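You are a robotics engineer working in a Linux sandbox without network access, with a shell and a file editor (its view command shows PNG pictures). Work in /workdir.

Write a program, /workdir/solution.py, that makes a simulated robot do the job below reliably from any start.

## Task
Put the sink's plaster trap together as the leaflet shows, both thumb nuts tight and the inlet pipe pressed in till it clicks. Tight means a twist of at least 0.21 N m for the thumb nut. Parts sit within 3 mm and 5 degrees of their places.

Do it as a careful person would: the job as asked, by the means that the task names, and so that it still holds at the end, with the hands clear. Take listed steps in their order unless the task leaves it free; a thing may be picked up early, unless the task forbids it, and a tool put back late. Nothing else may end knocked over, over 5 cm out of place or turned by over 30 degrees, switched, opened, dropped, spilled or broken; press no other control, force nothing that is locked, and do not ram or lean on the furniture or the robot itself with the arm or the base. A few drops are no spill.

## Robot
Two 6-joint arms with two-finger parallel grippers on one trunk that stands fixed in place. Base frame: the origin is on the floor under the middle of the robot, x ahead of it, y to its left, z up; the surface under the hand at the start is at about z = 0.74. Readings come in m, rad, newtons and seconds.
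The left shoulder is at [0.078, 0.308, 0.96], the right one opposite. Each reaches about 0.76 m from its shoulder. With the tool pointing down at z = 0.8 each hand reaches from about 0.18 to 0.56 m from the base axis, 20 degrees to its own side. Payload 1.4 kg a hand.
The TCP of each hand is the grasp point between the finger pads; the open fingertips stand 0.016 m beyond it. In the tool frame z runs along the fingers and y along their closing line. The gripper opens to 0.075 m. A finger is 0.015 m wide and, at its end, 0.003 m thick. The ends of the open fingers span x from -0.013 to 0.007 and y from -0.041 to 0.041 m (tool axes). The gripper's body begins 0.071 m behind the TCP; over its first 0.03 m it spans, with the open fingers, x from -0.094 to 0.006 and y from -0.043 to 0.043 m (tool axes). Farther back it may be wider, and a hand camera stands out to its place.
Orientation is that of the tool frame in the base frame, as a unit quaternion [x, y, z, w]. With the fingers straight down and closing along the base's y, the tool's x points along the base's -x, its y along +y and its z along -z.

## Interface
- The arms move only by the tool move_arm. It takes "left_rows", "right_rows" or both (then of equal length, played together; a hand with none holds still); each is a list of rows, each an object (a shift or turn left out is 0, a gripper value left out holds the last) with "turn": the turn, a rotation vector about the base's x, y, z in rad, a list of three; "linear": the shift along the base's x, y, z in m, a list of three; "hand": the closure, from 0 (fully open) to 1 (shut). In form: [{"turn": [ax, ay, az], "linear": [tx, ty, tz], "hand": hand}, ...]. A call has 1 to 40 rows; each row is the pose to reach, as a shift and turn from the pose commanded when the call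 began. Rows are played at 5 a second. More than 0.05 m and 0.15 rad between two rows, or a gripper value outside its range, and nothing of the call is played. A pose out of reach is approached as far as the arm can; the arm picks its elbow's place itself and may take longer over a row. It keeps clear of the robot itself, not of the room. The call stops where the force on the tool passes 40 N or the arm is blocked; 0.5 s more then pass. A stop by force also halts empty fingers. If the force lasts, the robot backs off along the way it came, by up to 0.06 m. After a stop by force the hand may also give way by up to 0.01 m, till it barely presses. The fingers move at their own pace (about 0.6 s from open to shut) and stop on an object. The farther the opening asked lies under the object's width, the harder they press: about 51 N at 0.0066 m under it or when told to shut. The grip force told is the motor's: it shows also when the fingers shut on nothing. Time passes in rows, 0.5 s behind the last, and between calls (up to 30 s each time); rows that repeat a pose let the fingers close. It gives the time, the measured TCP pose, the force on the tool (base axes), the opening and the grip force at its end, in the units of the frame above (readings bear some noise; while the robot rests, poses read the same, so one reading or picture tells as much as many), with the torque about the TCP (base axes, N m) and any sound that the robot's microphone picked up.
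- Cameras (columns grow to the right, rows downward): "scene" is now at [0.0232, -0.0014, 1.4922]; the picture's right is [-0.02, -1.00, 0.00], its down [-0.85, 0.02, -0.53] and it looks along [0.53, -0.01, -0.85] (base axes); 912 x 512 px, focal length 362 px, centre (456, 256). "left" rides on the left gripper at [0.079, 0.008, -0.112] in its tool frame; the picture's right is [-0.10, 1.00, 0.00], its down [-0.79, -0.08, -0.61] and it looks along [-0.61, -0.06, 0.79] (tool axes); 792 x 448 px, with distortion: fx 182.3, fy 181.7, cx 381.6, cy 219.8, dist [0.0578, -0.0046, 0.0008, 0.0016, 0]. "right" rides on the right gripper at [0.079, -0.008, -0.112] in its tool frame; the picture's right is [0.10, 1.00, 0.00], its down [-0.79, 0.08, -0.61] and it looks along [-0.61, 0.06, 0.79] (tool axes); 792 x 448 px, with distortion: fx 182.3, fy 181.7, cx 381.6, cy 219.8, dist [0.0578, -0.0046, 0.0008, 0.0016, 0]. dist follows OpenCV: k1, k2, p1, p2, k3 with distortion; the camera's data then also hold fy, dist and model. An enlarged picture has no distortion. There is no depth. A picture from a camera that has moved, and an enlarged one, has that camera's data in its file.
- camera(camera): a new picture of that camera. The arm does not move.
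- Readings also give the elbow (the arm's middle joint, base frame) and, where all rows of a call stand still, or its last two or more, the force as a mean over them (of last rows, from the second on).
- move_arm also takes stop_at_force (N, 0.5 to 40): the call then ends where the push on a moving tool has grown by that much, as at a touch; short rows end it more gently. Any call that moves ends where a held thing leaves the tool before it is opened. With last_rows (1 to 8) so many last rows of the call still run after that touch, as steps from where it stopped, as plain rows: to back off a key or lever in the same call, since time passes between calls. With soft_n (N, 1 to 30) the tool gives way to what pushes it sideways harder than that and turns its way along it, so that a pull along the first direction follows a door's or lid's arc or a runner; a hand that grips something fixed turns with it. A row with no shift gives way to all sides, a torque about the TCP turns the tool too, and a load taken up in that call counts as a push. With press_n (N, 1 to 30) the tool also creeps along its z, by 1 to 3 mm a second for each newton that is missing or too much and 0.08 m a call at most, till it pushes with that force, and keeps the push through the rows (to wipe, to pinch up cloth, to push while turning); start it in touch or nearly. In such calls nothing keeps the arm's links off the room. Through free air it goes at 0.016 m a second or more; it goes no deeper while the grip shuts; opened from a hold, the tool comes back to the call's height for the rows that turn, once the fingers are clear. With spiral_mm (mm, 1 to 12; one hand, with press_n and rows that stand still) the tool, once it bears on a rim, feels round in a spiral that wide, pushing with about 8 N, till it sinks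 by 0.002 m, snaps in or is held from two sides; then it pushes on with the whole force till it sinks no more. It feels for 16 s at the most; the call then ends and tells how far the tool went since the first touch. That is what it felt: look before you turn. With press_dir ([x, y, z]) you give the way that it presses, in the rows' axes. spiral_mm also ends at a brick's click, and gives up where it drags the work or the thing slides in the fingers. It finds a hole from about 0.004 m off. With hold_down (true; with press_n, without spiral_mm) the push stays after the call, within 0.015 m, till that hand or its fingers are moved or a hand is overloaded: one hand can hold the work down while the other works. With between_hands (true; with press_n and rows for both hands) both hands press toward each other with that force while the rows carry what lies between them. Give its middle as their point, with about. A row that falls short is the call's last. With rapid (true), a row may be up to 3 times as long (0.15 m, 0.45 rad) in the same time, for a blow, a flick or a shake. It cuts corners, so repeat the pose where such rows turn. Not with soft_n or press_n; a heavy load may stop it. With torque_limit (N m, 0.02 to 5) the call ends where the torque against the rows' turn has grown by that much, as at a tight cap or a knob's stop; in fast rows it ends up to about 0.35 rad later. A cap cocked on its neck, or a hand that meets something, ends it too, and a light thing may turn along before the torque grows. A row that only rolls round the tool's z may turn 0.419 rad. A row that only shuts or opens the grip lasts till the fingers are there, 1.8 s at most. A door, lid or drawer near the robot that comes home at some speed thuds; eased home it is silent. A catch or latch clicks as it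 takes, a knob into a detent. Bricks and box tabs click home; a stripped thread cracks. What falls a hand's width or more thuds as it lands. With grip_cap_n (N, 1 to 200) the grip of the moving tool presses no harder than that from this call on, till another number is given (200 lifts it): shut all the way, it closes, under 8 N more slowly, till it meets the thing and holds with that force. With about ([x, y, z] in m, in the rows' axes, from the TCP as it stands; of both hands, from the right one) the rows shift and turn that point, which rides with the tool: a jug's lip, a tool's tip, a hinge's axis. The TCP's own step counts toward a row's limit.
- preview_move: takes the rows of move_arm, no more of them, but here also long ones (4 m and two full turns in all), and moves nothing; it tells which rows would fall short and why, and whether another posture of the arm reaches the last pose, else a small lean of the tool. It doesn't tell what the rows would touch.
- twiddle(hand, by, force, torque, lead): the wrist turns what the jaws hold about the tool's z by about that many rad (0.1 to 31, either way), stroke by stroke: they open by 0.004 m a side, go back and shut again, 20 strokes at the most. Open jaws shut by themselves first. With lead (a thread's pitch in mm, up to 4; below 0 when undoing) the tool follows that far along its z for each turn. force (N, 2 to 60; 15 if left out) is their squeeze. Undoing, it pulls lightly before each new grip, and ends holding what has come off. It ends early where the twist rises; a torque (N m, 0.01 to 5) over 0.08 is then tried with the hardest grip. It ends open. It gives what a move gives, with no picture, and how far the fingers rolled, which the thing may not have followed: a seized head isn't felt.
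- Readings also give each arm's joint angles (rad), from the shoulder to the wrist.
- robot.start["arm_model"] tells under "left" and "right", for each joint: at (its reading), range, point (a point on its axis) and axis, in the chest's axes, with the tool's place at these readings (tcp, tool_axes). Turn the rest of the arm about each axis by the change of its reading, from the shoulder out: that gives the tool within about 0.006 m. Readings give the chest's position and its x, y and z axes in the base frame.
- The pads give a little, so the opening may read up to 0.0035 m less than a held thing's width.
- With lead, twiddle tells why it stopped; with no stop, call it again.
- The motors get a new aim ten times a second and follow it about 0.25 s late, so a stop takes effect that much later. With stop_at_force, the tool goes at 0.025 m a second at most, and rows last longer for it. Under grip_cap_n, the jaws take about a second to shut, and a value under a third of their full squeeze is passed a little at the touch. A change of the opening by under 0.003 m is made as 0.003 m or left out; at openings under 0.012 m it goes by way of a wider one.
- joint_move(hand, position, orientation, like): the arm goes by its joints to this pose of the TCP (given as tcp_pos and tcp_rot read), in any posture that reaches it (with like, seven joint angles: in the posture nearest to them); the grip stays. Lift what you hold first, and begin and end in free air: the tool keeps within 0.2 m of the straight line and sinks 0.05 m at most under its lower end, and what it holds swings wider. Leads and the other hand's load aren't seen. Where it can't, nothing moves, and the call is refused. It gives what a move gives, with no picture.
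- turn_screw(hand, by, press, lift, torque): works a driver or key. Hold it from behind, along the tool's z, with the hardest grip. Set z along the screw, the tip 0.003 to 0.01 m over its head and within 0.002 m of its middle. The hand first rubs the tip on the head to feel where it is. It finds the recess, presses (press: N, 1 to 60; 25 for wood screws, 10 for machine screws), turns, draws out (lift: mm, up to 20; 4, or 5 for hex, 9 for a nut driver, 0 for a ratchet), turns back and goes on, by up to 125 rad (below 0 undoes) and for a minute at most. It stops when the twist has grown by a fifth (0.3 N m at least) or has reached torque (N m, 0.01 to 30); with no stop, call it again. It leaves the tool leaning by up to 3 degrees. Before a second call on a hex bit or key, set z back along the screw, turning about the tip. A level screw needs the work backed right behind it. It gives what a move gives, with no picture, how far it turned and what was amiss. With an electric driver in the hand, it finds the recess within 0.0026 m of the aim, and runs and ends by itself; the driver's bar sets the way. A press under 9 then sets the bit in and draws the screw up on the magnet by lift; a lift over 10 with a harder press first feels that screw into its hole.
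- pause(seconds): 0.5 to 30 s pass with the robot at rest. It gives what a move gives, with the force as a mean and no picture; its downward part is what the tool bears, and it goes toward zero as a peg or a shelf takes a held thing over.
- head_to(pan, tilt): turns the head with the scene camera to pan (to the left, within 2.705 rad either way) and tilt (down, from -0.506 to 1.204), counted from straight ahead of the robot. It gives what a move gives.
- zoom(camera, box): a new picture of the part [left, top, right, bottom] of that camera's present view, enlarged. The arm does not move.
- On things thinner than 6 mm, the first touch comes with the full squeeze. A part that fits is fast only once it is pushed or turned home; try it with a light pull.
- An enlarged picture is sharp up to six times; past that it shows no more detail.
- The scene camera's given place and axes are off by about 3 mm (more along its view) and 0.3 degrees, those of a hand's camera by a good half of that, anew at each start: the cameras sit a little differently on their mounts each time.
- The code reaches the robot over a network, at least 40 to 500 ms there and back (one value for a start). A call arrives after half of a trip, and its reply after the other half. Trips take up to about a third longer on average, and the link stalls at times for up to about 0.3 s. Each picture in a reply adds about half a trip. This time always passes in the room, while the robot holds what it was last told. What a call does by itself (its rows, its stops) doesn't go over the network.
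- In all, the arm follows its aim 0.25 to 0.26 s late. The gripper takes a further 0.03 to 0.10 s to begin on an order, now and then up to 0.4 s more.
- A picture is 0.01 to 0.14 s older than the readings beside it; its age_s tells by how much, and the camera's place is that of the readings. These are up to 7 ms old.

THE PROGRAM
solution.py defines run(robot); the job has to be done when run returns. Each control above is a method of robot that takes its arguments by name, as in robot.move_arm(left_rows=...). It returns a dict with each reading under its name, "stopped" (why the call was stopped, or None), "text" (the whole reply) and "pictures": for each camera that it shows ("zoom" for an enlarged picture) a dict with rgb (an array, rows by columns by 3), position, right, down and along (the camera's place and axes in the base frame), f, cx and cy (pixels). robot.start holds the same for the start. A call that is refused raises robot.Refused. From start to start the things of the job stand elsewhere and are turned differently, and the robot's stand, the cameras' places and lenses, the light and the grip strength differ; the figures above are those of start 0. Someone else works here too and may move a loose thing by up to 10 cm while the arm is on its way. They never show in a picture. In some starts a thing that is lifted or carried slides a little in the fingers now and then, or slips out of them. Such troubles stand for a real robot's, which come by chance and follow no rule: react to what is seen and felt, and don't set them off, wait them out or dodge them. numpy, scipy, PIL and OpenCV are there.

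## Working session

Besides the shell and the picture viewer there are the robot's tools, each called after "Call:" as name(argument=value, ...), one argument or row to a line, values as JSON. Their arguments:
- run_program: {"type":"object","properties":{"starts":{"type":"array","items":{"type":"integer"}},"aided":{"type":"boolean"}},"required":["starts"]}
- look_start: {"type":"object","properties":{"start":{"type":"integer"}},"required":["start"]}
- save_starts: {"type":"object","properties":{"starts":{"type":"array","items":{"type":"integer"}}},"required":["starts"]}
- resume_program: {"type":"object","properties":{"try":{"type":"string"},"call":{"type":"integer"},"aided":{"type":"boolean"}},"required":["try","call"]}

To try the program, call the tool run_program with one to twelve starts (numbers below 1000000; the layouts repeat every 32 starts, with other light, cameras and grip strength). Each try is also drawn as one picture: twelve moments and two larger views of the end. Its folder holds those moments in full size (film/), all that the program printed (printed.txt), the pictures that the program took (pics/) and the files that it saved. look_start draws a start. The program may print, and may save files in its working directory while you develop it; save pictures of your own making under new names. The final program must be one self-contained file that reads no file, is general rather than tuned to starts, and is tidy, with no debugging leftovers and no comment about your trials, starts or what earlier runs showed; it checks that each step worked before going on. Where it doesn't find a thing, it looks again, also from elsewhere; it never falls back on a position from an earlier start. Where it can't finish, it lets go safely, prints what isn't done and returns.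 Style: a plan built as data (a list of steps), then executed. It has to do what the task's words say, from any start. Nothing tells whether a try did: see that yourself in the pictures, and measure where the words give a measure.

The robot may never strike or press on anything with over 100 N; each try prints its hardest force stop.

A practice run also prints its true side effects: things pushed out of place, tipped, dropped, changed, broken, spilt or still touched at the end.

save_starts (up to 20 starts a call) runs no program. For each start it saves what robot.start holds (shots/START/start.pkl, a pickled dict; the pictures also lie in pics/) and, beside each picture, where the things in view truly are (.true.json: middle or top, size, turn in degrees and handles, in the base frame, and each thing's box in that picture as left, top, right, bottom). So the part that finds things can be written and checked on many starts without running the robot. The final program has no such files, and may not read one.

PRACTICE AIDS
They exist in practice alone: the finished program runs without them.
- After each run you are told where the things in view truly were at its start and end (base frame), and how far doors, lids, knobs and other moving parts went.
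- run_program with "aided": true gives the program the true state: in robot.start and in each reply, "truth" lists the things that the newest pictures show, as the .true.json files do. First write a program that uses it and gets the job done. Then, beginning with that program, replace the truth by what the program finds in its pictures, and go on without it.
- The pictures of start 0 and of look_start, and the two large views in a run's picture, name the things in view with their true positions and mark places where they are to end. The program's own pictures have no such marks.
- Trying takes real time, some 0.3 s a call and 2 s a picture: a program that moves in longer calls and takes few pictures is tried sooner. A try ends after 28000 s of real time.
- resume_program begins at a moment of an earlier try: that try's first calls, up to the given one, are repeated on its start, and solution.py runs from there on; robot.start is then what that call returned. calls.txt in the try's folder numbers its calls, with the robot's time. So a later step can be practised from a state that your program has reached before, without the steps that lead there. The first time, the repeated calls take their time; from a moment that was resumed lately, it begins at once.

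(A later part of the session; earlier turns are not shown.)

Call:
run_program(
  starts=[16,17,18,19,20,21,22,23,24,25,26,27],
)

```text
start 16: the program ran to its end; ended at 1265 s after 631 calls; force stops 0; side effects: none; picture: runs/043_start16/film.png
truly, at the start (base frame, m): trap tank middle [0.627, -0.001, 0.792], turned -98.0 degrees; tall blue weir middle [0.55, 0.2, 0.784], turned -90.0 degrees; middle yellow weir middle [0.55, 0.16, 0.779], turned -90.0 degrees; low green weir middle [0.55, 0.24, 0.774], turned -90.0 degrees; strainer basket middle [0.561, -0.208, 0.778], turned -5.0 degrees; trap lid middle [0.422, -0.024, 0.753], turned -86.0 degrees; thumb nut middle [0.711, -0.154, 0.748], turned 78.0 degrees; thumb nut middle [0.475, -0.235, 0.748], turned 134.0 degrees; inlet pipe middle [0.356, -0.204, 0.759], turned 121.0 degrees; yellow pot middle [0.45, 0.402, 0.754], turned -78.0 degrees; brown mailer right front ear middle [0.388, 0.549, 0.741], turned to -0.0 degrees (shut 90.0, open 0.0); brown mailer right inner wall middle [0.461, 0.484, 0.741], turned to 0.0 degrees (shut 90.0, open 0.0); brown mailer right wall top middle [0.461, 0.512, 0.741], turned to 0.0 degrees (shut 90.0, open 0.0); brown mailer right outer wall middle [0.461, 0.541, 0.741], turned to -0.0 degrees (shut 90.0, open 0.0); plaster tablet middle [0.535, 0.398, 0.75], turned -4.0 degrees; brown mailer front wall middle [0.386, 0.67, 0.741], turned to 0.0 degrees (shut 90.0, open 0.0)
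truly, at the end (base frame, m): trap tank middle [0.45, -0.094, 0.792], turned -160.0 degrees; tall blue weir middle [0.488, -0.08, 0.782], turned -160.0 degrees; middle yellow weir middle [0.45, -0.094, 0.777], turned -160.0 degrees; low green weir middle [0.411, -0.108, 0.772], turned -160.0 degrees; strainer basket middle [0.52, -0.068, 0.782], turned -1.0 degrees; trap lid middle [0.463, -0.09, 0.837], turned -161.0 degrees; thumb nut middle [0.484, -0.149, 0.837], turned -124.0 degrees; thumb nut middle [0.441, -0.029, 0.837], turned -75.0 degrees; inlet pipe middle [0.521, -0.069, 0.858], turned 95.0 degrees; brown mailer right front ear middle [0.388, 0.549, 0.741], turned to -0.0 degrees (shut 90.0, open 0.0); yellow pot middle [0.45, 0.402, 0.754], turned -78.0 degrees; brown mailer right inner wall middle [0.461, 0.484, 0.741], turned to 0.0 degrees (shut 90.0, open 0.0); brown mailer right wall top middle [0.461, 0.512, 0.741], turned to 0.0 degrees (shut 90.0, open 0.0); brown mailer right outer wall middle [0.461, 0.541, 0.741], turned to -0.0 degrees (shut 90.0, open 0.0); brown mailer front wall middle [0.386, 0.67, 0.741], turned to 0.0 degrees (shut 90.0, open 0.0); plaster tablet middle [0.535, 0.398, 0.75], turned -4.0 degrees
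truly, parts that move: brown mailer right front ear turns from 90 (shut) to 0 (open) degrees: -0 at the start, -0 to -0 on the way, -0 at the end; brown mailer right inner wall turns from 90 (shut) to 0 (open) degrees: 0 at the start, 0 to 0 on the way, 0 at the end; brown mailer right wall top turns from 90 (shut) to 0 (open) degrees: 0 at the start, 0 to 0 on the way, 0 at the end; brown mailer right outer wall turns from 90 (shut) to 0 (open) degrees: -0 at the start, -0 to -0 on the way, -0 at the end; brown mailer front wall turns from 90 (shut) to 0 (open) degrees: 0 at the start, 0 to 0 on the way, 0 at the end; brown mailer right back ear turns from 90 (shut) to 0 (open) degrees: 0 at the start, 0 to 0 on the way, 0 at the end; brown mailer right lid wing turns from 90 (shut) to 0 (open) degrees: 0 at the start, 0 to 0 on the way, 0 at the end

start 17: the program ran to its end; ended at 1094 s after 541 calls; force stops 0; side effects: none; picture: runs/043_start17/film.png
truly, at the start (base frame, m): trap tank middle [0.535, 0.011, 0.792], turned -92.0 degrees; tall blue weir middle [0.45, 0.2, 0.784], turned -90.0 degrees; middle yellow weir middle [0.45, 0.16, 0.779], turned -90.0 degrees; low green weir middle [0.45, 0.24, 0.774], turned -90.0 degrees; strainer basket middle [0.578, -0.21, 0.778], turned -176.0 degrees; trap lid middle [0.349, -0.042, 0.753], turned 90.0 degrees; thumb nut middle [0.35, -0.251, 0.748], turned 46.0 degrees; thumb nut middle [0.574, -0.147, 0.748], turned -65.0 degrees; inlet pipe middle [0.434, -0.184, 0.759], turned 155.0 degrees; yellow pot middle [0.35, 0.402, 0.754], turned -78.0 degrees; brown mailer right inner wall middle [0.361, 0.484, 0.741], turned to 0.0 degrees (shut 90.0, open 0.0); brown mailer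 right wall top middle [0.361, 0.512, 0.741], turned to 0.0 degrees (shut 90.0, open 0.0); brown mailer right front ear middle [0.288, 0.549, 0.741], turned to -0.0 degrees (shut 90.0, open 0.0); brown mailer right outer wall middle [0.361, 0.541, 0.741], turned to -0.0 degrees (shut 90.0, open 0.0); plaster tablet middle [0.435, 0.398, 0.75], turned -4.0 degrees; brown mailer right back ear middle [0.434, 0.549, 0.741], turned to 0.0 degrees (shut 90.0, open 0.0)
truly, at the end (base frame, m): trap tank middle [0.354, -0.057, 0.792], turned -155.0 degrees; tall blue weir middle [0.391, -0.04, 0.782], turned -155.0 degrees; middle yellow weir middle [0.354, -0.057, 0.777], turned -155.0 degrees; low green weir middle [0.316, -0.074, 0.772], turned -155.0 degrees; strainer basket middle [0.423, -0.025, 0.782], turned -153.0 degrees; trap lid middle [0.366, -0.052, 0.837], turned -155.0 degrees; thumb nut middle [0.339, 0.007, 0.837], turned 147.0 degrees; thumb nut middle [0.393, -0.109, 0.837], turned 109.0 degrees; inlet pipe middle [0.422, -0.026, 0.858], turned -30.0 degrees; brown mailer right front ear middle [0.288, 0.549, 0.741], turned to -0.0 degrees (shut 90.0, open 0.0); yellow pot middle [0.35, 0.402, 0.754], turned -78.0 degrees; brown mailer right inner wall middle [0.361, 0.484, 0.741], turned to 0.0 degrees (shut 90.0, open 0.0); brown mailer right wall top middle [0.361, 0.512, 0.741], turned to 0.0 degrees (shut 90.0, open 0.0); brown mailer right outer wall middle [0.361, 0.541, 0.741], turned to -0.0 degrees (shut 90.0, open 0.0); brown mailer front wall middle [0.287, 0.67, 0.741], turned to 0.0 degrees (shut 90.0, open 0.0); plaster tablet middle [0.435, 0.398, 0.75], turned -4.0 degrees
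truly, parts that move: brown mailer right inner wall turns from 90 (shut) to 0 (open) degrees: 0 at the start, 0 to 0 on the way, 0 at the end; brown mailer right wall top turns from 90 (shut) to 0 (open) degrees: 0 at the start, 0 to 0 on the way, 0 at the end; brown mailer right front ear turns from 90 (shut) to 0 (open) degrees: -0 at the start, -0 to -0 on the way, -0 at the end; brown mailer right outer wall turns from 90 (shut) to 0 (open) degrees: -0 at the start, -0 to -0 on the way, -0 at the end; brown mailer right back ear turns from 90 (shut) to 0 (open) degrees: 0 at the start, 0 to 0 on the way, 0 at the end; brown mailer front wall turns from 90 (shut) to 0 (open) degrees: 0 at the start, 0 to 0 on the way, 0 at the end; brown mailer right lid wing turns from 90 (shut) to 0 (open) degrees: 0 at the start, 0 to 0 on the way, 0 at the end

start 18: the program ran to its end; ended at 1271 s after 624 calls; force stops 0; side effects: none; picture: runs/043_start18/film.png
truly, at the start (base frame, m): trap tank middle [0.589, -0.051, 0.792], turned -89.0 degrees; tall blue weir middle [0.5, 0.15, 0.784], turned -90.0 degrees; middle yellow weir middle [0.5, 0.11, 0.779], turned -90.0 degrees; low green weir middle [0.5, 0.19, 0.774], turned -90.0 degrees; strainer basket middle [0.557, -0.255, 0.778], turned -86.0 degrees; trap lid middle [0.382, -0.032, 0.753], turned -89.0 degrees; thumb nut middle [0.368, -0.268, 0.748], turned -144.0 degrees; thumb nut middle [0.439, -0.289, 0.748], turned -3.0 degrees; inlet pipe middle [0.419, -0.183, 0.759], turned 34.0 degrees; brown mailer right front ear middle [0.338, 0.499, 0.741], turned to -0.0 degrees (shut 90.0, open 0.0); yellow pot middle [0.4, 0.352, 0.754], turned -78.0 degrees; brown mailer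 right inner wall middle [0.411, 0.434, 0.741], turned to 0.0 degrees (shut 90.0, open 0.0); brown mailer right wall top middle [0.411, 0.462, 0.741], turned to 0.0 degrees (shut 90.0, open 0.0); brown mailer right outer wall middle [0.411, 0.491, 0.741], turned to -0.0 degrees (shut 90.0, open 0.0); plaster tablet middle [0.485, 0.348, 0.75], turned -4.0 degrees; brown mailer right back ear middle [0.484, 0.499, 0.741], turned to 0.0 degrees (shut 90.0, open 0.0)
truly, at the end (base frame, m): trap tank middle [0.378, -0.065, 0.792], turned -117.0 degrees; tall blue weir middle [0.396, -0.028, 0.782], turned -117.0 degrees; middle yellow weir middle [0.378, -0.065, 0.777], turned -117.0 degrees; low green weir middle [0.359, -0.102, 0.772], turned -117.0 degrees; strainer basket middle [0.412, 0.002, 0.782], turned -53.0 degrees; trap lid middle [0.384, -0.054, 0.837], turned -117.0 degrees; thumb nut middle [0.327, -0.024, 0.837], turned -51.0 degrees; thumb nut middle [0.441, -0.083, 0.837], turned 20.0 degrees; inlet pipe middle [0.412, 0.001, 0.858], turned -147.0 degrees; brown mailer right front ear middle [0.338, 0.499, 0.741], turned to -0.0 degrees (shut 90.0, open 0.0); brown mailer front wall middle [0.337, 0.62, 0.741], turned to 0.0 degrees (shut 90.0, open 0.0); yellow pot middle [0.4, 0.352, 0.754], turned -78.0 degrees; brown mailer right wall top middle [0.411, 0.462, 0.741], turned to 0.0 degrees (shut 90.0, open 0.0); brown mailer right inner wall middle [0.411, 0.434, 0.741], turned to 0.0 degrees (shut 90.0, open 0.0); brown mailer right outer wall middle [0.411, 0.491, 0.741], turned to -0.0 degrees (shut 90.0, open 0.0); brown mailer middle [0.411, 0.62, 0.741], turned -90.0 degrees
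truly, parts that move: brown mailer right front ear turns from 90 (shut) to 0 (open) degrees: -0 at the start, -0 to -0 on the way, -0 at the end; brown mailer right inner wall turns from 90 (shut) to 0 (open) degrees: 0 at the start, 0 to 0 on the way, 0 at the end; brown mailer right wall top turns from 90 (shut) to 0 (open) degrees: 0 at the start, 0 to 0 on the way, 0 at the end; brown mailer right outer wall turns from 90 (shut) to 0 (open) degrees: -0 at the start, -0 to -0 on the way, -0 at the end; brown mailer right back ear turns from 90 (shut) to 0 (open) degrees: 0 at the start, 0 to 0 on the way, 0 at the end; brown mailer front wall turns from 90 (shut) to 0 (open) degrees: 0 at the start, 0 to 0 on the way, 0 at the end; brown mailer right lid wing turns from 90 (shut) to 0 (open) degrees: 0 at the start, 0 to 0 on the way, 0 at the end

start 19: the program ran to its end; ended at 1278 s after 540 calls; force stops 0; side effects: none; picture: runs/043_start19/film.png
truly, at the start (base frame, m): trap tank middle [0.528, -0.048, 0.792], turned -94.0 degrees; tall blue weir middle [0.45, 0.15, 0.784], turned -90.0 degrees; middle yellow weir middle [0.45, 0.11, 0.779], turned -90.0 degrees; low green weir middle [0.45, 0.19, 0.774], turned -90.0 degrees; strainer basket middle [0.516, -0.235, 0.778], turned 57.0 degrees; trap lid middle [0.332, -0.024, 0.753], turned -87.0 degrees; thumb nut middle [0.335, -0.182, 0.748], turned -91.0 degrees; thumb nut middle [0.27, -0.18, 0.748], turned 62.0 degrees; inlet pipe middle [0.59, -0.209, 0.759], turned -99.0 degrees; yellow pot middle [0.35, 0.352, 0.754], turned -78.0 degrees; plaster tablet middle [0.435, 0.348, 0.75], turned -4.0 degrees
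truly, at the end (base frame, m): trap tank middle [0.342, -0.068, 0.792], turned -164.0 degrees; tall blue weir middle [0.382, -0.058, 0.782], turned -164.0 degrees; middle yellow weir middle [0.343, -0.069, 0.777], turned -164.0 degrees; low green weir middle [0.303, -0.08, 0.772], turned -164.0 degrees; strainer basket middle [0.415, -0.047, 0.782], turned 76.0 degrees; trap lid middle [0.356, -0.063, 0.837], turned -164.0 degrees; thumb nut middle [0.373, -0.126, 0.837], turned 10.0 degrees; thumb nut middle [0.338, -0.003, 0.837], turned -102.0 degrees; inlet pipe middle [0.416, -0.047, 0.858], turned -178.0 degrees; brown mailer right front ear middle [0.288, 0.499, 0.741], turned to -0.0 degrees (shut 90.0, open 0.0); brown mailer right wall top middle [0.361, 0.462, 0.741], turned to 0.0 degrees (shut 90.0, open 0.0); brown mailer right outer wall middle [0.361, 0.491, 0.741], turned to -0.0 degrees (shut 90.0, open 0.0); brown mailer right inner wall middle [0.361, 0.434, 0.741], turned to 0.0 degrees (shut 90.0, open 0.0); yellow pot middle [0.35, 0.352, 0.754], turned -78.0 degrees; brown mailer front wall middle [0.287, 0.62, 0.741], turned to 0.0 degrees (shut 90.0, open 0.0); brown mailer middle [0.361, 0.62, 0.741], turned -90.0 degrees
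truly, parts that move: brown mailer right front ear turns from 90 (shut) to 0 (open) degrees: -0 at the start, -0 to -0 on the way, -0 at the end; brown mailer right wall top turns from 90 (shut) to 0 (open) degrees: 0 at the start, 0 to 0 on the way, 0 at the end; brown mailer right inner wall turns from 90 (shut) to 0 (open) degrees: 0 at the start, 0 to 0 on the way, 0 at the end; brown mailer right outer wall turns from 90 (shut) to 0 (open) degrees: -0 at the start, -0 to -0 on the way, -0 at the end; brown mailer front wall turns from 90 (shut) to 0 (open) degrees: 0 at the start, 0 to 0 on the way, 0 at the end; brown mailer right back ear turns from 90 (shut) to 0 (open) degrees: 0 at the start, 0 to 0 on the way, 0 at the end; brown mailer right lid wing turns from 90 (shut) to 0 (open) degrees: 0 at the start, 0 to 0 on the way, 0 at the end

start 20: the program ran to its end; ended at 1402 s after 585 calls; force stops 0; side effects: none; picture: runs/043_start20/film.png
truly, at the start (base frame, m): trap tank middle [0.578, 0.085, 0.792], turned -90.0 degrees; tall blue weir middle [0.5, 0.3, 0.784], turned -90.0 degrees; middle yellow weir middle [0.5, 0.26, 0.779], turned -90.0 degrees; low green weir middle [0.5, 0.34, 0.774], turned -90.0 degrees; strainer basket middle [0.606, -0.085, 0.778], turned -146.0 degrees; trap lid middle [0.356, 0.12, 0.753], turned -94.0 degrees; thumb nut middle [0.327, -0.031, 0.748], turned 165.0 degrees; thumb nut middle [0.423, -0.031, 0.748], turned 38.0 degrees; inlet pipe middle [0.509, -0.101, 0.759], turned -28.0 degrees; yellow pot middle [0.4, 0.502, 0.754], turned -78.0 degrees
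truly, at the end (base frame, m): trap tank middle [0.358, 0.092, 0.792], turned -94.0 degrees; tall blue weir middle [0.36, 0.134, 0.782], turned -94.0 degrees; middle yellow weir middle [0.357, 0.093, 0.777], turned -94.0 degrees; low green weir middle [0.355, 0.052, 0.772], turned -94.0 degrees; strainer basket middle [0.362, 0.168, 0.782], turned -92.0 degrees; trap lid middle [0.359, 0.106, 0.837], turned -93.0 degrees; thumb nut middle [0.309, -0.064, 0.748], turned 173.0 degrees; thumb nut middle [0.422, 0.102, 0.837], turned 149.0 degrees; inlet pipe middle [0.498, -0.129, 0.76], turned -107.0 degrees; yellow pot middle [0.4, 0.502, 0.754], turned -78.0 degrees; brown mailer right front ear middle [0.338, 0.649, 0.741], turned to -0.0 degrees (shut 90.0, open 0.0); brown mailer right inner wall middle [0.411, 0.584, 0.741], turned to 0.0 degrees (shut 90.0, open 0.0); brown mailer right wall top middle [0.411, 0.612, 0.741], turned to 0.0 degrees (shut 90.0, open 0.0); brown mailer right outer wall middle [0.411, 0.641, 0.741], turned to -0.0 degrees (shut 90.0, open 0.0); plaster tablet middle [0.485, 0.498, 0.75], turned -4.0 degrees; brown mailer front wall middle [0.337, 0.77, 0.741], turned to 0.0 degrees (shut 90.0, open 0.0)
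truly, parts that move: brown mailer right front ear turns from 90 (shut) to 0 (open) degrees: -0 at the start, -0 to -0 on the way, -0 at the end; brown mailer right inner wall turns from 90 (shut) to 0 (open) degrees: 0 at the start, 0 to 0 on the way, 0 at the end; brown mailer right wall top turns from 90 (shut) to 0 (open) degrees: 0 at the start, 0 to 0 on the way, 0 at the end; brown mailer right outer wall turns from 90 (shut) to 0 (open) degrees: -0 at the start, -0 to -0 on the way, -0 at the end; brown mailer front wall turns from 90 (shut) to 0 (open) degrees: 0 at the start, 0 to 0 on the way, 0 at the end; brown mailer right back ear turns from 90 (shut) to 0 (open) degrees: 0 at the start, 0 to 0 on the way, 0 at the end; brown mailer right lid wing turns from 90 (shut) to 0 (open) degrees: 0 at the start, 0 to 0 on the way, 0 at the end

start 21: the program ran to its end; ended at 1399 s after 652 calls; force stops 0; side effects: none; picture: runs/043_start21/film.png
truly, at the start (base frame, m): trap tank middle [0.564, -0.041, 0.792], turned -91.0 degrees; tall blue weir middle [0.5, 0.15, 0.784], turned -90.0 degrees; middle yellow weir middle [0.5, 0.11, 0.779], turned -90.0 degrees; low green weir middle [0.5, 0.19, 0.774], turned -90.0 degrees; strainer basket middle [0.412, -0.293, 0.778], turned -97.0 degrees; trap lid middle [0.372, -0.032, 0.753], turned -86.0 degrees; thumb nut middle [0.38, -0.206, 0.748], turned -38.0 degrees; thumb nut middle [0.629, -0.224, 0.748], turned 127.0 degrees; inlet pipe middle [0.508, -0.268, 0.759], turned -154.0 degrees; yellow pot middle [0.4, 0.352, 0.754], turned -78.0 degrees; brown mailer right front ear middle [0.338, 0.499, 0.741], turned to -0.0 degrees (shut 90.0, open 0.0); brown mailer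 right inner wall middle [0.411, 0.434, 0.741], turned to 0.0 degrees (shut 90.0, open 0.0); brown mailer right wall top middle [0.411, 0.462, 0.741], turned to 0.0 degrees (shut 90.0, open 0.0); brown mailer right outer wall middle [0.411, 0.491, 0.741], turned to -0.0 degrees (shut 90.0, open 0.0); plaster tablet middle [0.485, 0.348, 0.75], turned -4.0 degrees; brown mailer right back ear middle [0.484, 0.499, 0.741], turned to 0.0 degrees (shut 90.0, open 0.0)
truly, at the end (base frame, m): trap tank middle [0.393, -0.207, 0.792], turned 170.0 degrees; tall blue weir middle [0.434, -0.214, 0.782], turned 170.0 degrees; middle yellow weir middle [0.393, -0.207, 0.777], turned 170.0 degrees; low green weir middle [0.353, -0.2, 0.772], turned 170.0 degrees; strainer basket middle [0.468, -0.22, 0.782], turned -122.0 degrees; trap lid middle [0.407, -0.21, 0.837], turned 170.0 degrees; thumb nut middle [0.418, -0.147, 0.837], turned -33.0 degrees; thumb nut middle [0.395, -0.273, 0.837], turned -159.0 degrees; inlet pipe middle [0.393, -0.296, 0.769], turned 118.0 degrees; brown mailer right front ear middle [0.338, 0.499, 0.741], turned to -0.0 degrees (shut 90.0, open 0.0); brown mailer front wall middle [0.336, 0.62, 0.741], turned to 0.0 degrees (shut 90.0, open 0.0); yellow pot middle [0.4, 0.352, 0.754], turned -78.0 degrees; brown mailer right wall top middle [0.411, 0.462, 0.741], turned to 0.0 degrees (shut 90.0, open 0.0); brown mailer right inner wall middle [0.411, 0.434, 0.741], turned to 0.0 degrees (shut 90.0, open 0.0); brown mailer right outer wall middle [0.411, 0.491, 0.741], turned to -0.0 degrees (shut 90.0, open 0.0); brown mailer middle [0.411, 0.62, 0.741], turned -90.0 degrees
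truly, parts that move: brown mailer right front ear turns from 90 (shut) to 0 (open) degrees: -0 at the start, -0 to -0 on the way, -0 at the end; brown mailer right inner wall turns from 90 (shut) to 0 (open) degrees: 0 at the start, 0 to 0 on the way, 0 at the end; brown mailer right wall top turns from 90 (shut) to 0 (open) degrees: 0 at the start, 0 to 0 on the way, 0 at the end; brown mailer right outer wall turns from 90 (shut) to 0 (open) degrees: -0 at the start, -0 to -0 on the way, -0 at the end; brown mailer right back ear turns from 90 (shut) to 0 (open) degrees: 0 at the start, 0 to 0 on the way, 0 at the end; brown mailer front wall turns from 90 (shut) to 0 (open) degrees: 0 at the start, 0 to 0 on the way, 0 at the end; brown mailer right lid wing turns from 90 (shut) to 0 (open) degrees: 0 at the start, 0 to 0 on the way, 0 at the end

start 22: the program ran to its end; ended at 1202 s after 587 calls; force stops 0; side effects: none; picture: runs/043_start22/film.png
truly, at the start (base frame, m): trap tank middle [0.622, -0.11, 0.792], turned -83.0 degrees; tall blue weir middle [0.55, 0.1, 0.784], turned -90.0 degrees; middle yellow weir middle [0.55, 0.06, 0.779], turned -90.0 degrees; low green weir middle [0.55, 0.14, 0.774], turned -90.0 degrees; strainer basket middle [0.555, -0.277, 0.778], turned 112.0 degrees; trap lid middle [0.438, -0.095, 0.753], turned -90.0 degrees; thumb nut middle [0.344, -0.24, 0.748], turned -68.0 degrees; thumb nut middle [0.675, -0.279, 0.748], turned 69.0 degrees; inlet pipe middle [0.42, -0.289, 0.759], turned 116.0 degrees; brown mailer right front ear middle [0.388, 0.449, 0.741], turned to -0.0 degrees (shut 90.0, open 0.0); yellow pot middle [0.45, 0.302, 0.754], turned -78.0 degrees; brown mailer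 right inner wall middle [0.461, 0.384, 0.741], turned to 0.0 degrees (shut 90.0, open 0.0); brown mailer right wall top middle [0.461, 0.412, 0.741], turned to 0.0 degrees (shut 90.0, open 0.0); brown mailer right outer wall middle [0.461, 0.441, 0.741], turned to -0.0 degrees (shut 90.0, open 0.0); brown mailer front wall middle [0.387, 0.57, 0.741], turned to 0.0 degrees (shut 90.0, open 0.0); brown mailer middle [0.461, 0.57, 0.741], turned -90.0 degrees
truly, at the end (base frame, m): trap tank middle [0.442, -0.185, 0.792], turned -172.0 degrees; tall blue weir middle [0.483, -0.179, 0.782], turned -173.0 degrees; middle yellow weir middle [0.442, -0.185, 0.777], turned -173.0 degrees; low green weir middle [0.402, -0.191, 0.772], turned -173.0 degrees; strainer basket middle [0.517, -0.176, 0.782], turned 105.0 degrees; trap lid middle [0.455, -0.184, 0.837], turned -172.0 degrees; thumb nut middle [0.447, -0.12, 0.837], turned 13.0 degrees; thumb nut middle [0.464, -0.247, 0.837], turned -157.0 degrees; inlet pipe middle [0.517, -0.176, 0.858], turned -127.0 degrees; brown mailer right front ear middle [0.388, 0.449, 0.741], turned to -0.0 degrees (shut 90.0, open 0.0); brown mailer front wall middle [0.387, 0.57, 0.741], turned to 0.0 degrees (shut 90.0, open 0.0); brown mailer right outer wall middle [0.461, 0.441, 0.741], turned to -0.0 degrees (shut 90.0, open 0.0); brown mailer right wall top middle [0.461, 0.412, 0.741], turned to 0.0 degrees (shut 90.0, open 0.0); brown mailer right inner wall middle [0.461, 0.384, 0.741], turned to 0.0 degrees (shut 90.0, open 0.0); yellow pot middle [0.45, 0.302, 0.754], turned -78.0 degrees; brown mailer middle [0.461, 0.57, 0.741], turned -90.0 degrees
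truly, parts that move: brown mailer right front ear turns from 90 (shut) to 0 (open) degrees: -0 at the start, -0 to -0 on the way, -0 at the end; brown mailer right inner wall turns from 90 (shut) to 0 (open) degrees: 0 at the start, 0 to 0 on the way, 0 at the end; brown mailer right wall top turns from 90 (shut) to 0 (open) degrees: 0 at the start, 0 to 0 on the way, 0 at the end; brown mailer right outer wall turns from 90 (shut) to 0 (open) degrees: -0 at the start, -0 to -0 on the way, -0 at the end; brown mailer front wall turns from 90 (shut) to 0 (open) degrees: 0 at the start, 0 to 0 on the way, 0 at the end; brown mailer right back ear turns from 90 (shut) to 0 (open) degrees: 0 at the start, 0 to 0 on the way, 0 at the end; brown mailer right lid wing turns from 90 (shut) to 0 (open) degrees: 0 at the start, 0 to 0 on the way, 0 at the end

start 23: the program ran to its end; ended at 1172 s after 571 calls; force stops 0; side effects: none; picture: runs/043_start23/film.png
truly, at the start (base frame, m): trap tank middle [0.523, 0.008, 0.792], turned -94.0 degrees; tall blue weir middle [0.45, 0.2, 0.784], turned -90.0 degrees; middle yellow weir middle [0.45, 0.16, 0.779], turned -90.0 degrees; low green weir middle [0.45, 0.24, 0.774], turned -90.0 degrees; strainer basket middle [0.32, -0.235, 0.778], turned -41.0 degrees; trap lid middle [0.337, -0.07, 0.753], turned 86.0 degrees; thumb nut middle [0.479, -0.205, 0.748], turned 149.0 degrees; thumb nut middle [0.6, -0.155, 0.748], turned -46.0 degrees; inlet pipe middle [0.398, -0.25, 0.759], turned -107.0 degrees; yellow pot middle [0.35, 0.402, 0.754], turned -78.0 degrees; plaster tablet middle [0.435, 0.398, 0.75], turned -4.0 degrees
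truly, at the end (base frame, m): trap tank middle [0.332, -0.046, 0.792], turned -149.0 degrees; tall blue weir middle [0.368, -0.026, 0.782], turned -150.0 degrees; middle yellow weir middle [0.332, -0.046, 0.777], turned -150.0 degrees; low green weir middle [0.297, -0.067, 0.772], turned -149.0 degrees; strainer basket middle [0.398, -0.007, 0.782], turned -27.0 degrees; trap lid middle [0.344, -0.04, 0.837], turned -149.0 degrees; thumb nut middle [0.311, 0.016, 0.837], turned -125.0 degrees; thumb nut middle [0.377, -0.094, 0.837], turned -165.0 degrees; inlet pipe middle [0.398, -0.008, 0.858], turned 69.0 degrees; brown mailer right front ear middle [0.288, 0.549, 0.741], turned to -0.0 degrees (shut 90.0, open 0.0); yellow pot middle [0.35, 0.402, 0.754], turned -78.0 degrees; brown mailer right inner wall middle [0.361, 0.484, 0.741], turned to 0.0 degrees (shut 90.0, open 0.0); brown mailer right wall top middle [0.361, 0.512, 0.741], turned to 0.0 degrees (shut 90.0, open 0.0); brown mailer right outer wall middle [0.361, 0.541, 0.741], turned to -0.0 degrees (shut 90.0, open 0.0); plaster tablet middle [0.435, 0.398, 0.75], turned -4.0 degrees; brown mailer front wall middle [0.287, 0.67, 0.741], turned to 0.0 degrees (shut 90.0, open 0.0)
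truly, parts that move: brown mailer right front ear turns from 90 (shut) to 0 (open) degrees: -0 at the start, -0 to -0 on the way, -0 at the end; brown mailer right inner wall turns from 90 (shut) to 0 (open) degrees: 0 at the start, 0 to 0 on the way, 0 at the end; brown mailer right wall top turns from 90 (shut) to 0 (open) degrees: 0 at the start, 0 to 0 on the way, 0 at the end; brown mailer right outer wall turns from 90 (shut) to 0 (open) degrees: -0 at the start, -0 to -0 on the way, -0 at the end; brown mailer front wall turns from 90 (shut) to 0 (open) degrees: 0 at the start, 0 to 0 on the way, 0 at the end; brown mailer right back ear turns from 90 (shut) to 0 (open) degrees: 0 at the start, 0 to 0 on the way, 0 at the end

start 24: the program ran to its end; ended at 1153 s after 553 calls; force stops 0; side effects: none; picture: runs/043_start24/film.png
truly, at the start (base frame, m): trap tank middle [0.57, 0.105, 0.792], turned -85.0 degrees; tall blue weir middle [0.5, 0.3, 0.784], turned -90.0 degrees; middle yellow weir middle [0.5, 0.26, 0.779], turned -90.0 degrees; low green weir middle [0.5, 0.34, 0.774], turned -90.0 degrees; strainer basket middle [0.617, -0.087, 0.778], turned -120.0 degrees; trap lid middle [0.378, 0.111, 0.753], turned -83.0 degrees; thumb nut middle [0.367, -0.144, 0.748], turned 64.0 degrees; thumb nut middle [0.388, -0.062, 0.748], turned 125.0 degrees; inlet pipe middle [0.508, -0.092, 0.759], turned 27.0 degrees; yellow pot middle [0.4, 0.502, 0.754], turned -78.0 degrees; brown mailer right inner wall middle [0.411, 0.584, 0.741], turned to 0.0 degrees (shut 90.0, open 0.0); brown mailer right front ear middle [0.338, 0.649, 0.741], turned to -0.0 degrees (shut 90.0, open 0.0); brown mailer right wall top middle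 [0.411, 0.612, 0.741], turned to 0.0 degrees (shut 90.0, open 0.0); plaster tablet middle [0.485, 0.498, 0.75], turned -4.0 degrees; brown mailer right outer wall middle [0.411, 0.641, 0.741], turned to -0.0 degrees (shut 90.0, open 0.0); brown mailer right back ear middle [0.484, 0.649, 0.741], turned to 0.0 degrees (shut 90.0, open 0.0)
truly, at the end (base frame, m): trap tank middle [0.332, 0.084, 0.792], turned -90.0 degrees; tall blue weir middle [0.331, 0.126, 0.782], turned -90.0 degrees; middle yellow weir middle [0.331, 0.085, 0.777], turned -90.0 degrees; low green weir middle [0.331, 0.043, 0.772], turned -90.0 degrees; strainer basket middle [0.332, 0.16, 0.782], turned -46.0 degrees; trap lid middle [0.333, 0.097, 0.837], turned -90.0 degrees; thumb nut middle [0.268, 0.097, 0.837], turned 142.0 degrees; thumb nut middle [0.396, 0.098, 0.837], turned 155.0 degrees; inlet pipe middle [0.333, 0.159, 0.858], turned -154.0 degrees; yellow pot middle [0.4, 0.502, 0.754], turned -78.0 degrees; brown mailer right front ear middle [0.338, 0.649, 0.741], turned to -0.0 degrees (shut 90.0, open 0.0); brown mailer right inner wall middle [0.411, 0.584, 0.741], turned to 0.0 degrees (shut 90.0, open 0.0); brown mailer right wall top middle [0.411, 0.612, 0.741], turned to 0.0 degrees (shut 90.0, open 0.0); brown mailer right outer wall middle [0.411, 0.641, 0.741], turned to -0.0 degrees (shut 90.0, open 0.0); plaster tablet middle [0.485, 0.498, 0.75], turned -4.0 degrees
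truly, parts that move: brown mailer right inner wall turns from 90 (shut) to 0 (open) degrees: 0 at the start, 0 to 0 on the way, 0 at the end; brown mailer right front ear turns from 90 (shut) to 0 (open) degrees: -0 at the start, -0 to -0 on the way, -0 at the end; brown mailer right wall top turns from 90 (shut) to 0 (open) degrees: 0 at the start, 0 to 0 on the way, 0 at the end; brown mailer right outer wall turns from 90 (shut) to 0 (open) degrees: -0 at the start, -0 to -0 on the way, -0 at the end; brown mailer right back ear turns from 90 (shut) to 0 (open) degrees: 0 at the start, 0 to 0 on the way, 0 at the end; brown mailer front wall turns from 90 (shut) to 0 (open) degrees: 0 at the start, 0 to 0 on the way, 0 at the end; brown mailer right lid wing turns from 90 (shut) to 0 (open) degrees: 0 at the start, 0 to 0 on the way, 0 at the end

start 25: the program ran to its end; ended at 1402 s after 574 calls; force stops 0; side effects: none; picture: runs/043_start25/film.png
truly, at the start (base frame, m): trap tank middle [0.572, 0.08, 0.792], turned -93.0 degrees; tall blue weir middle [0.5, 0.25, 0.784], turned -90.0 degrees; middle yellow weir middle [0.5, 0.21, 0.779], turned -90.0 degrees; low green weir middle [0.5, 0.29, 0.774], turned -90.0 degrees; strainer basket middle [0.586, -0.153, 0.778], turned 42.0 degrees; trap lid middle [0.38, 0.07, 0.753], turned -83.0 degrees; thumb nut middle [0.401, -0.113, 0.748], turned 75.0 degrees; thumb nut middle [0.394, -0.17, 0.748], turned -38.0 degrees; inlet pipe middle [0.465, -0.112, 0.759], turned 102.0 degrees
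truly, at the end (base frame, m): trap tank middle [0.369, 0.035, 0.792], turned -87.0 degrees; tall blue weir middle [0.367, 0.077, 0.782], turned -87.0 degrees; middle yellow weir middle [0.369, 0.036, 0.777], turned -87.0 degrees; low green weir middle [0.372, -0.005, 0.772], turned -87.0 degrees; strainer basket middle [0.365, 0.111, 0.782], turned 102.0 degrees; trap lid middle [0.368, 0.048, 0.837], turned -86.0 degrees; thumb nut middle [0.305, 0.045, 0.837], turned -99.0 degrees; thumb nut middle [0.433, 0.052, 0.837], turned 110.0 degrees; inlet pipe middle [0.364, 0.11, 0.858], turned -113.0 degrees; yellow pot middle [0.4, 0.452, 0.754], turned -78.0 degrees; brown mailer right front ear middle [0.338, 0.599, 0.741], turned to -0.0 degrees (shut 90.0, open 0.0); brown mailer right inner wall middle [0.411, 0.534, 0.741], turned to 0.0 degrees (shut 90.0, open 0.0); brown mailer right wall top middle [0.411, 0.562, 0.741], turned to 0.0 degrees (shut 90.0, open 0.0); brown mailer right outer wall middle [0.411, 0.591, 0.741], turned to -0.0 degrees (shut 90.0, open 0.0); plaster tablet middle [0.485, 0.448, 0.75], turned -4.0 degrees; brown mailer front wall middle [0.337, 0.72, 0.741], turned to 0.0 degrees (shut 90.0, open 0.0)
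truly, parts that move: brown mailer right front ear turns from 90 (shut) to 0 (open) degrees: -0 at the start, -0 to -0 on the way, -0 at the end; brown mailer right inner wall turns from 90 (shut) to 0 (open) degrees: 0 at the start, 0 to 0 on the way, 0 at the end; brown mailer right wall top turns from 90 (shut) to 0 (open) degrees: 0 at the start, 0 to 0 on the way, 0 at the end; brown mailer right outer wall turns from 90 (shut) to 0 (open) degrees: -0 at the start, -0 to -0 on the way, -0 at the end; brown mailer front wall turns from 90 (shut) to 0 (open) degrees: 0 at the start, 0 to 0 on the way, 0 at the end; brown mailer right back ear turns from 90 (shut) to 0 (open) degrees: 0 at the start, 0 to 0 on the way, 0 at the end; brown mailer right lid wing turns from 90 (shut) to 0 (open) degrees: 0 at the start, 0 to 0 on the way, 0 at the end

start 26: the program ran to its end; ended at 1310 s after 571 calls; force stops 0; side effects: none; picture: runs/043_start26/film.png
truly, at the start (base frame, m): trap tank middle [0.524, -0.042, 0.792], turned -90.0 degrees; tall blue weir middle [0.45, 0.15, 0.784], turned -90.0 degrees; middle yellow weir middle [0.45, 0.11, 0.779], turned -90.0 degrees; low green weir middle [0.45, 0.19, 0.774], turned -90.0 degrees; strainer basket middle [0.435, -0.256, 0.778], turned -93.0 degrees; trap lid middle [0.332, -0.023, 0.753], turned -80.0 degrees; thumb nut middle [0.394, -0.188, 0.748], turned -16.0 degrees; thumb nut middle [0.329, -0.185, 0.748], turned 123.0 degrees; inlet pipe middle [0.526, -0.274, 0.759], turned -117.0 degrees; yellow pot middle [0.35, 0.352, 0.754], turned -78.0 degrees; brown mailer right inner wall middle [0.361, 0.434, 0.741], turned to 0.0 degrees (shut 90.0, open 0.0); brown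 mailer right wall top middle [0.361, 0.462, 0.741], turned to 0.0 degrees (shut 90.0, open 0.0); brown mailer right front ear middle [0.288, 0.499, 0.741], turned to -0.0 degrees (shut 90.0, open 0.0); brown mailer right outer wall middle [0.361, 0.491, 0.741], turned to -0.0 degrees (shut 90.0, open 0.0); plaster tablet middle [0.435, 0.348, 0.75], turned -4.0 degrees; brown mailer right back ear middle [0.434, 0.499, 0.741], turned to 0.0 degrees (shut 90.0, open 0.0)
truly, at the end (base frame, m): trap tank middle [0.36, -0.063, 0.792], turned -118.0 degrees; tall blue weir middle [0.379, -0.026, 0.782], turned -118.0 degrees; middle yellow weir middle [0.36, -0.063, 0.777], turned -118.0 degrees; low green weir middle [0.341, -0.099, 0.772], turned -118.0 degrees; strainer basket middle [0.395, 0.003, 0.782], turned -65.0 degrees; trap lid middle [0.366, -0.05, 0.837], turned -118.0 degrees; thumb nut middle [0.423, -0.081, 0.837], turned 79.0 degrees; thumb nut middle [0.31, -0.021, 0.837], turned 174.0 degrees; inlet pipe middle [0.395, 0.005, 0.858], turned -73.0 degrees; brown mailer right front ear middle [0.288, 0.499, 0.741], turned to -0.0 degrees (shut 90.0, open 0.0); brown mailer right wall top middle [0.361, 0.462, 0.741], turned to 0.0 degrees (shut 90.0, open 0.0); yellow pot middle [0.35, 0.352, 0.754], turned -78.0 degrees; brown mailer right inner wall middle [0.361, 0.434, 0.741], turned to 0.0 degrees (shut 90.0, open 0.0); brown mailer right outer wall middle [0.361, 0.491, 0.741], turned to -0.0 degrees (shut 90.0, open 0.0); brown mailer front wall middle [0.287, 0.62, 0.741], turned to 0.0 degrees (shut 90.0, open 0.0); brown mailer middle [0.361, 0.62, 0.741], turned -90.0 degrees
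truly, parts that move: brown mailer right inner wall turns from 90 (shut) to 0 (open) degrees: 0 at the start, 0 to 0 on the way, 0 at the end; brown mailer right wall top turns from 90 (shut) to 0 (open) degrees: 0 at the start, 0 to 0 on the way, 0 at the end; brown mailer right front ear turns from 90 (shut) to 0 (open) degrees: -0 at the start, -0 to -0 on the way, -0 at the end; brown mailer right outer wall turns from 90 (shut) to 0 (open) degrees: -0 at the start, -0 to -0 on the way, -0 at the end; brown mailer right back ear turns from 90 (shut) to 0 (open) degrees: 0 at the start, 0 to 0 on the way, 0 at the end; brown mailer front wall turns from 90 (shut) to 0 (open) degrees: 0 at the start, 0 to 0 on the way, 0 at the end; brown mailer right lid wing turns from 90 (shut) to 0 (open) degrees: 0 at the start, 0 to 0 on the way, 0 at the end

start 27: the program ran to its end; ended at 1157 s after 494 calls; force stops 0; side effects: trap lid is still touched; picture: runs/043_start27/film.png
truly, at the start (base frame, m): trap tank middle [0.505, -0.085, 0.792], turned -179.0 degrees; tall blue weir middle [0.7, 0.0, 0.784], turned 180.0 degrees; middle yellow weir middle [0.66, 0.0, 0.779], turned 180.0 degrees; low green weir middle [0.74, 0.0, 0.774], turned 180.0 degrees; strainer basket middle [0.308, 0.171, 0.778], turned 51.0 degrees; trap lid middle [0.504, 0.125, 0.753], turned -1.0 degrees; thumb nut middle [0.358, 0.056, 0.748], turned 23.0 degrees; thumb nut middle [0.263, 0.064, 0.748], turned 42.0 degrees; inlet pipe middle [0.344, -0.127, 0.759], turned 32.0 degrees; trap leaflet middle [0.537, -0.303, 0.873], turned -178.0 degrees
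truly, at the end (base frame, m): trap tank middle [0.34, -0.064, 0.792], turned -148.0 degrees; tall blue weir middle [0.376, -0.042, 0.782], turned 32.0 degrees; middle yellow weir middle [0.341, -0.065, 0.777], turned 32.0 degrees; low green weir middle [0.313, -0.095, 0.791], turned 38.0 degrees; strainer basket middle [0.404, -0.025, 0.782], turned 2.0 degrees; trap lid middle [0.35, -0.056, 0.862], turned -148.0 degrees; thumb nut middle [0.358, 0.056, 0.748], turned 23.0 degrees; thumb nut middle [0.263, 0.064, 0.748], turned 42.0 degrees; inlet pipe middle [0.25, 0.153, 0.76], turned 11.0 degrees; trap leaflet middle [0.537, -0.303, 0.873], turned -178.0 degrees
truly, parts that move: brown mailer right inner wall turns from 90 (shut) to 0 (open) degrees: 0 at the start, 0 to 0 on the way, 0 at the end; brown mailer right wall top turns from 90 (shut) to 0 (open) degrees: 0 at the start, 0 to 0 on the way, 0 at the end; brown mailer right back ear turns from 90 (shut) to 0 (open) degrees: 0 at the start, 0 to 0 on the way, 0 at the end; brown mailer right lid wing turns from 90 (shut) to 0 (open) degrees: 0 at the start, 0 to 0 on the way, 0 at the end; brown mailer right outer wall turns from 90 (shut) to 0 (open) degrees: -0 at the start, -0 to -0 on the way, -0 at the end
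```

```bash
cd /workdir; ls; ls runs | tail -20; cat dev/ov.sh; wc -l src/*
```

```text
dev
pics
runs
shots
solution.py
src
start0
041_start75
041_start98
042_start107
042_start130
042_start134
042_start139
042_start43
042_start98
043_start16
043_start17
043_start18
043_start19
043_start20
043_start21
043_start22
043_start23
043_start24
043_start25
043_start26
043_start27
#!/bin/bash
# ov.sh run: troubles per start
for d in /workdir/runs/$1*; do echo -n "${d##*/}: hops $(grep -c '^HOP' $d/log.txt) done $(grep -c ^Done $d/log.txt) "; awk '{if(match($0,/#[0-9]+/)) n=substr($0,RSTART,RLENGTH)} /^Trying again/{sub(/Trying again: (the )?/,""); if($0!=p) printf "| %s %s ",n,$0; p=$0} /^HOP/{p=""} /Error|Refused/{print} /^FINAL/&&/False/{print}' $d/log.txt; echo; done
   163 src/a_geometry.py
   271 src/b_shapes.py
   230 src/c_vision.py
   109 src/d_belief.py
   219 src/e_arm.py
   293 src/f_world.py
   442 src/g_plan.py
   440 src/h_job.py
  2167 total
```

```bash
cd /workdir; dev/ov.sh 043
```

```text
043_start16: hops 15 done 8 | #40 left arm was held up on its way. | #53 lid is not in the fingers. | #597 pipe is not where it was. 
043_start17: hops 11 done 8 
043_start18: hops 13 done 8 | #559 pipe does not go in. | #585 pipe does not go in. 
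043_start19: hops 11 done 8 
043_start20: hops 25 done 6 | #354 first nut is not where it was. | #362 first nut is not where it was. | #370 first nut is not where it was. 
043_start21: hops 17 done 7 | #548 pipe is not where it was. | #556 pipe is not where it was. | #563 pipe is not where it was. | #570 pipe is not where it was. | #644 there is no way to bring the pipe to its place. 
043_start22: hops 14 done 8 | #38 lid is not in the fingers. 
043_start23: hops 13 done 8 
043_start24: hops 11 done 8 
043_start25: hops 12 done 8 
043_start26: hops 13 done 8 | #345 first nut is not where it was. 
043_start27: hops 15 done 4 | #44 pipe is not where it was. | #119 pipe does not come down to the table. | #150 pipe does not come down to the table. | #221 lid does not go in. | #253 lid does not go in. | #303 lid does not go in. | #336 lid does not go in. | #359 lid is not in the fingers. | #400 lid does not go in. | #462 lid does not go in. | #493 lid does not go in. 
```

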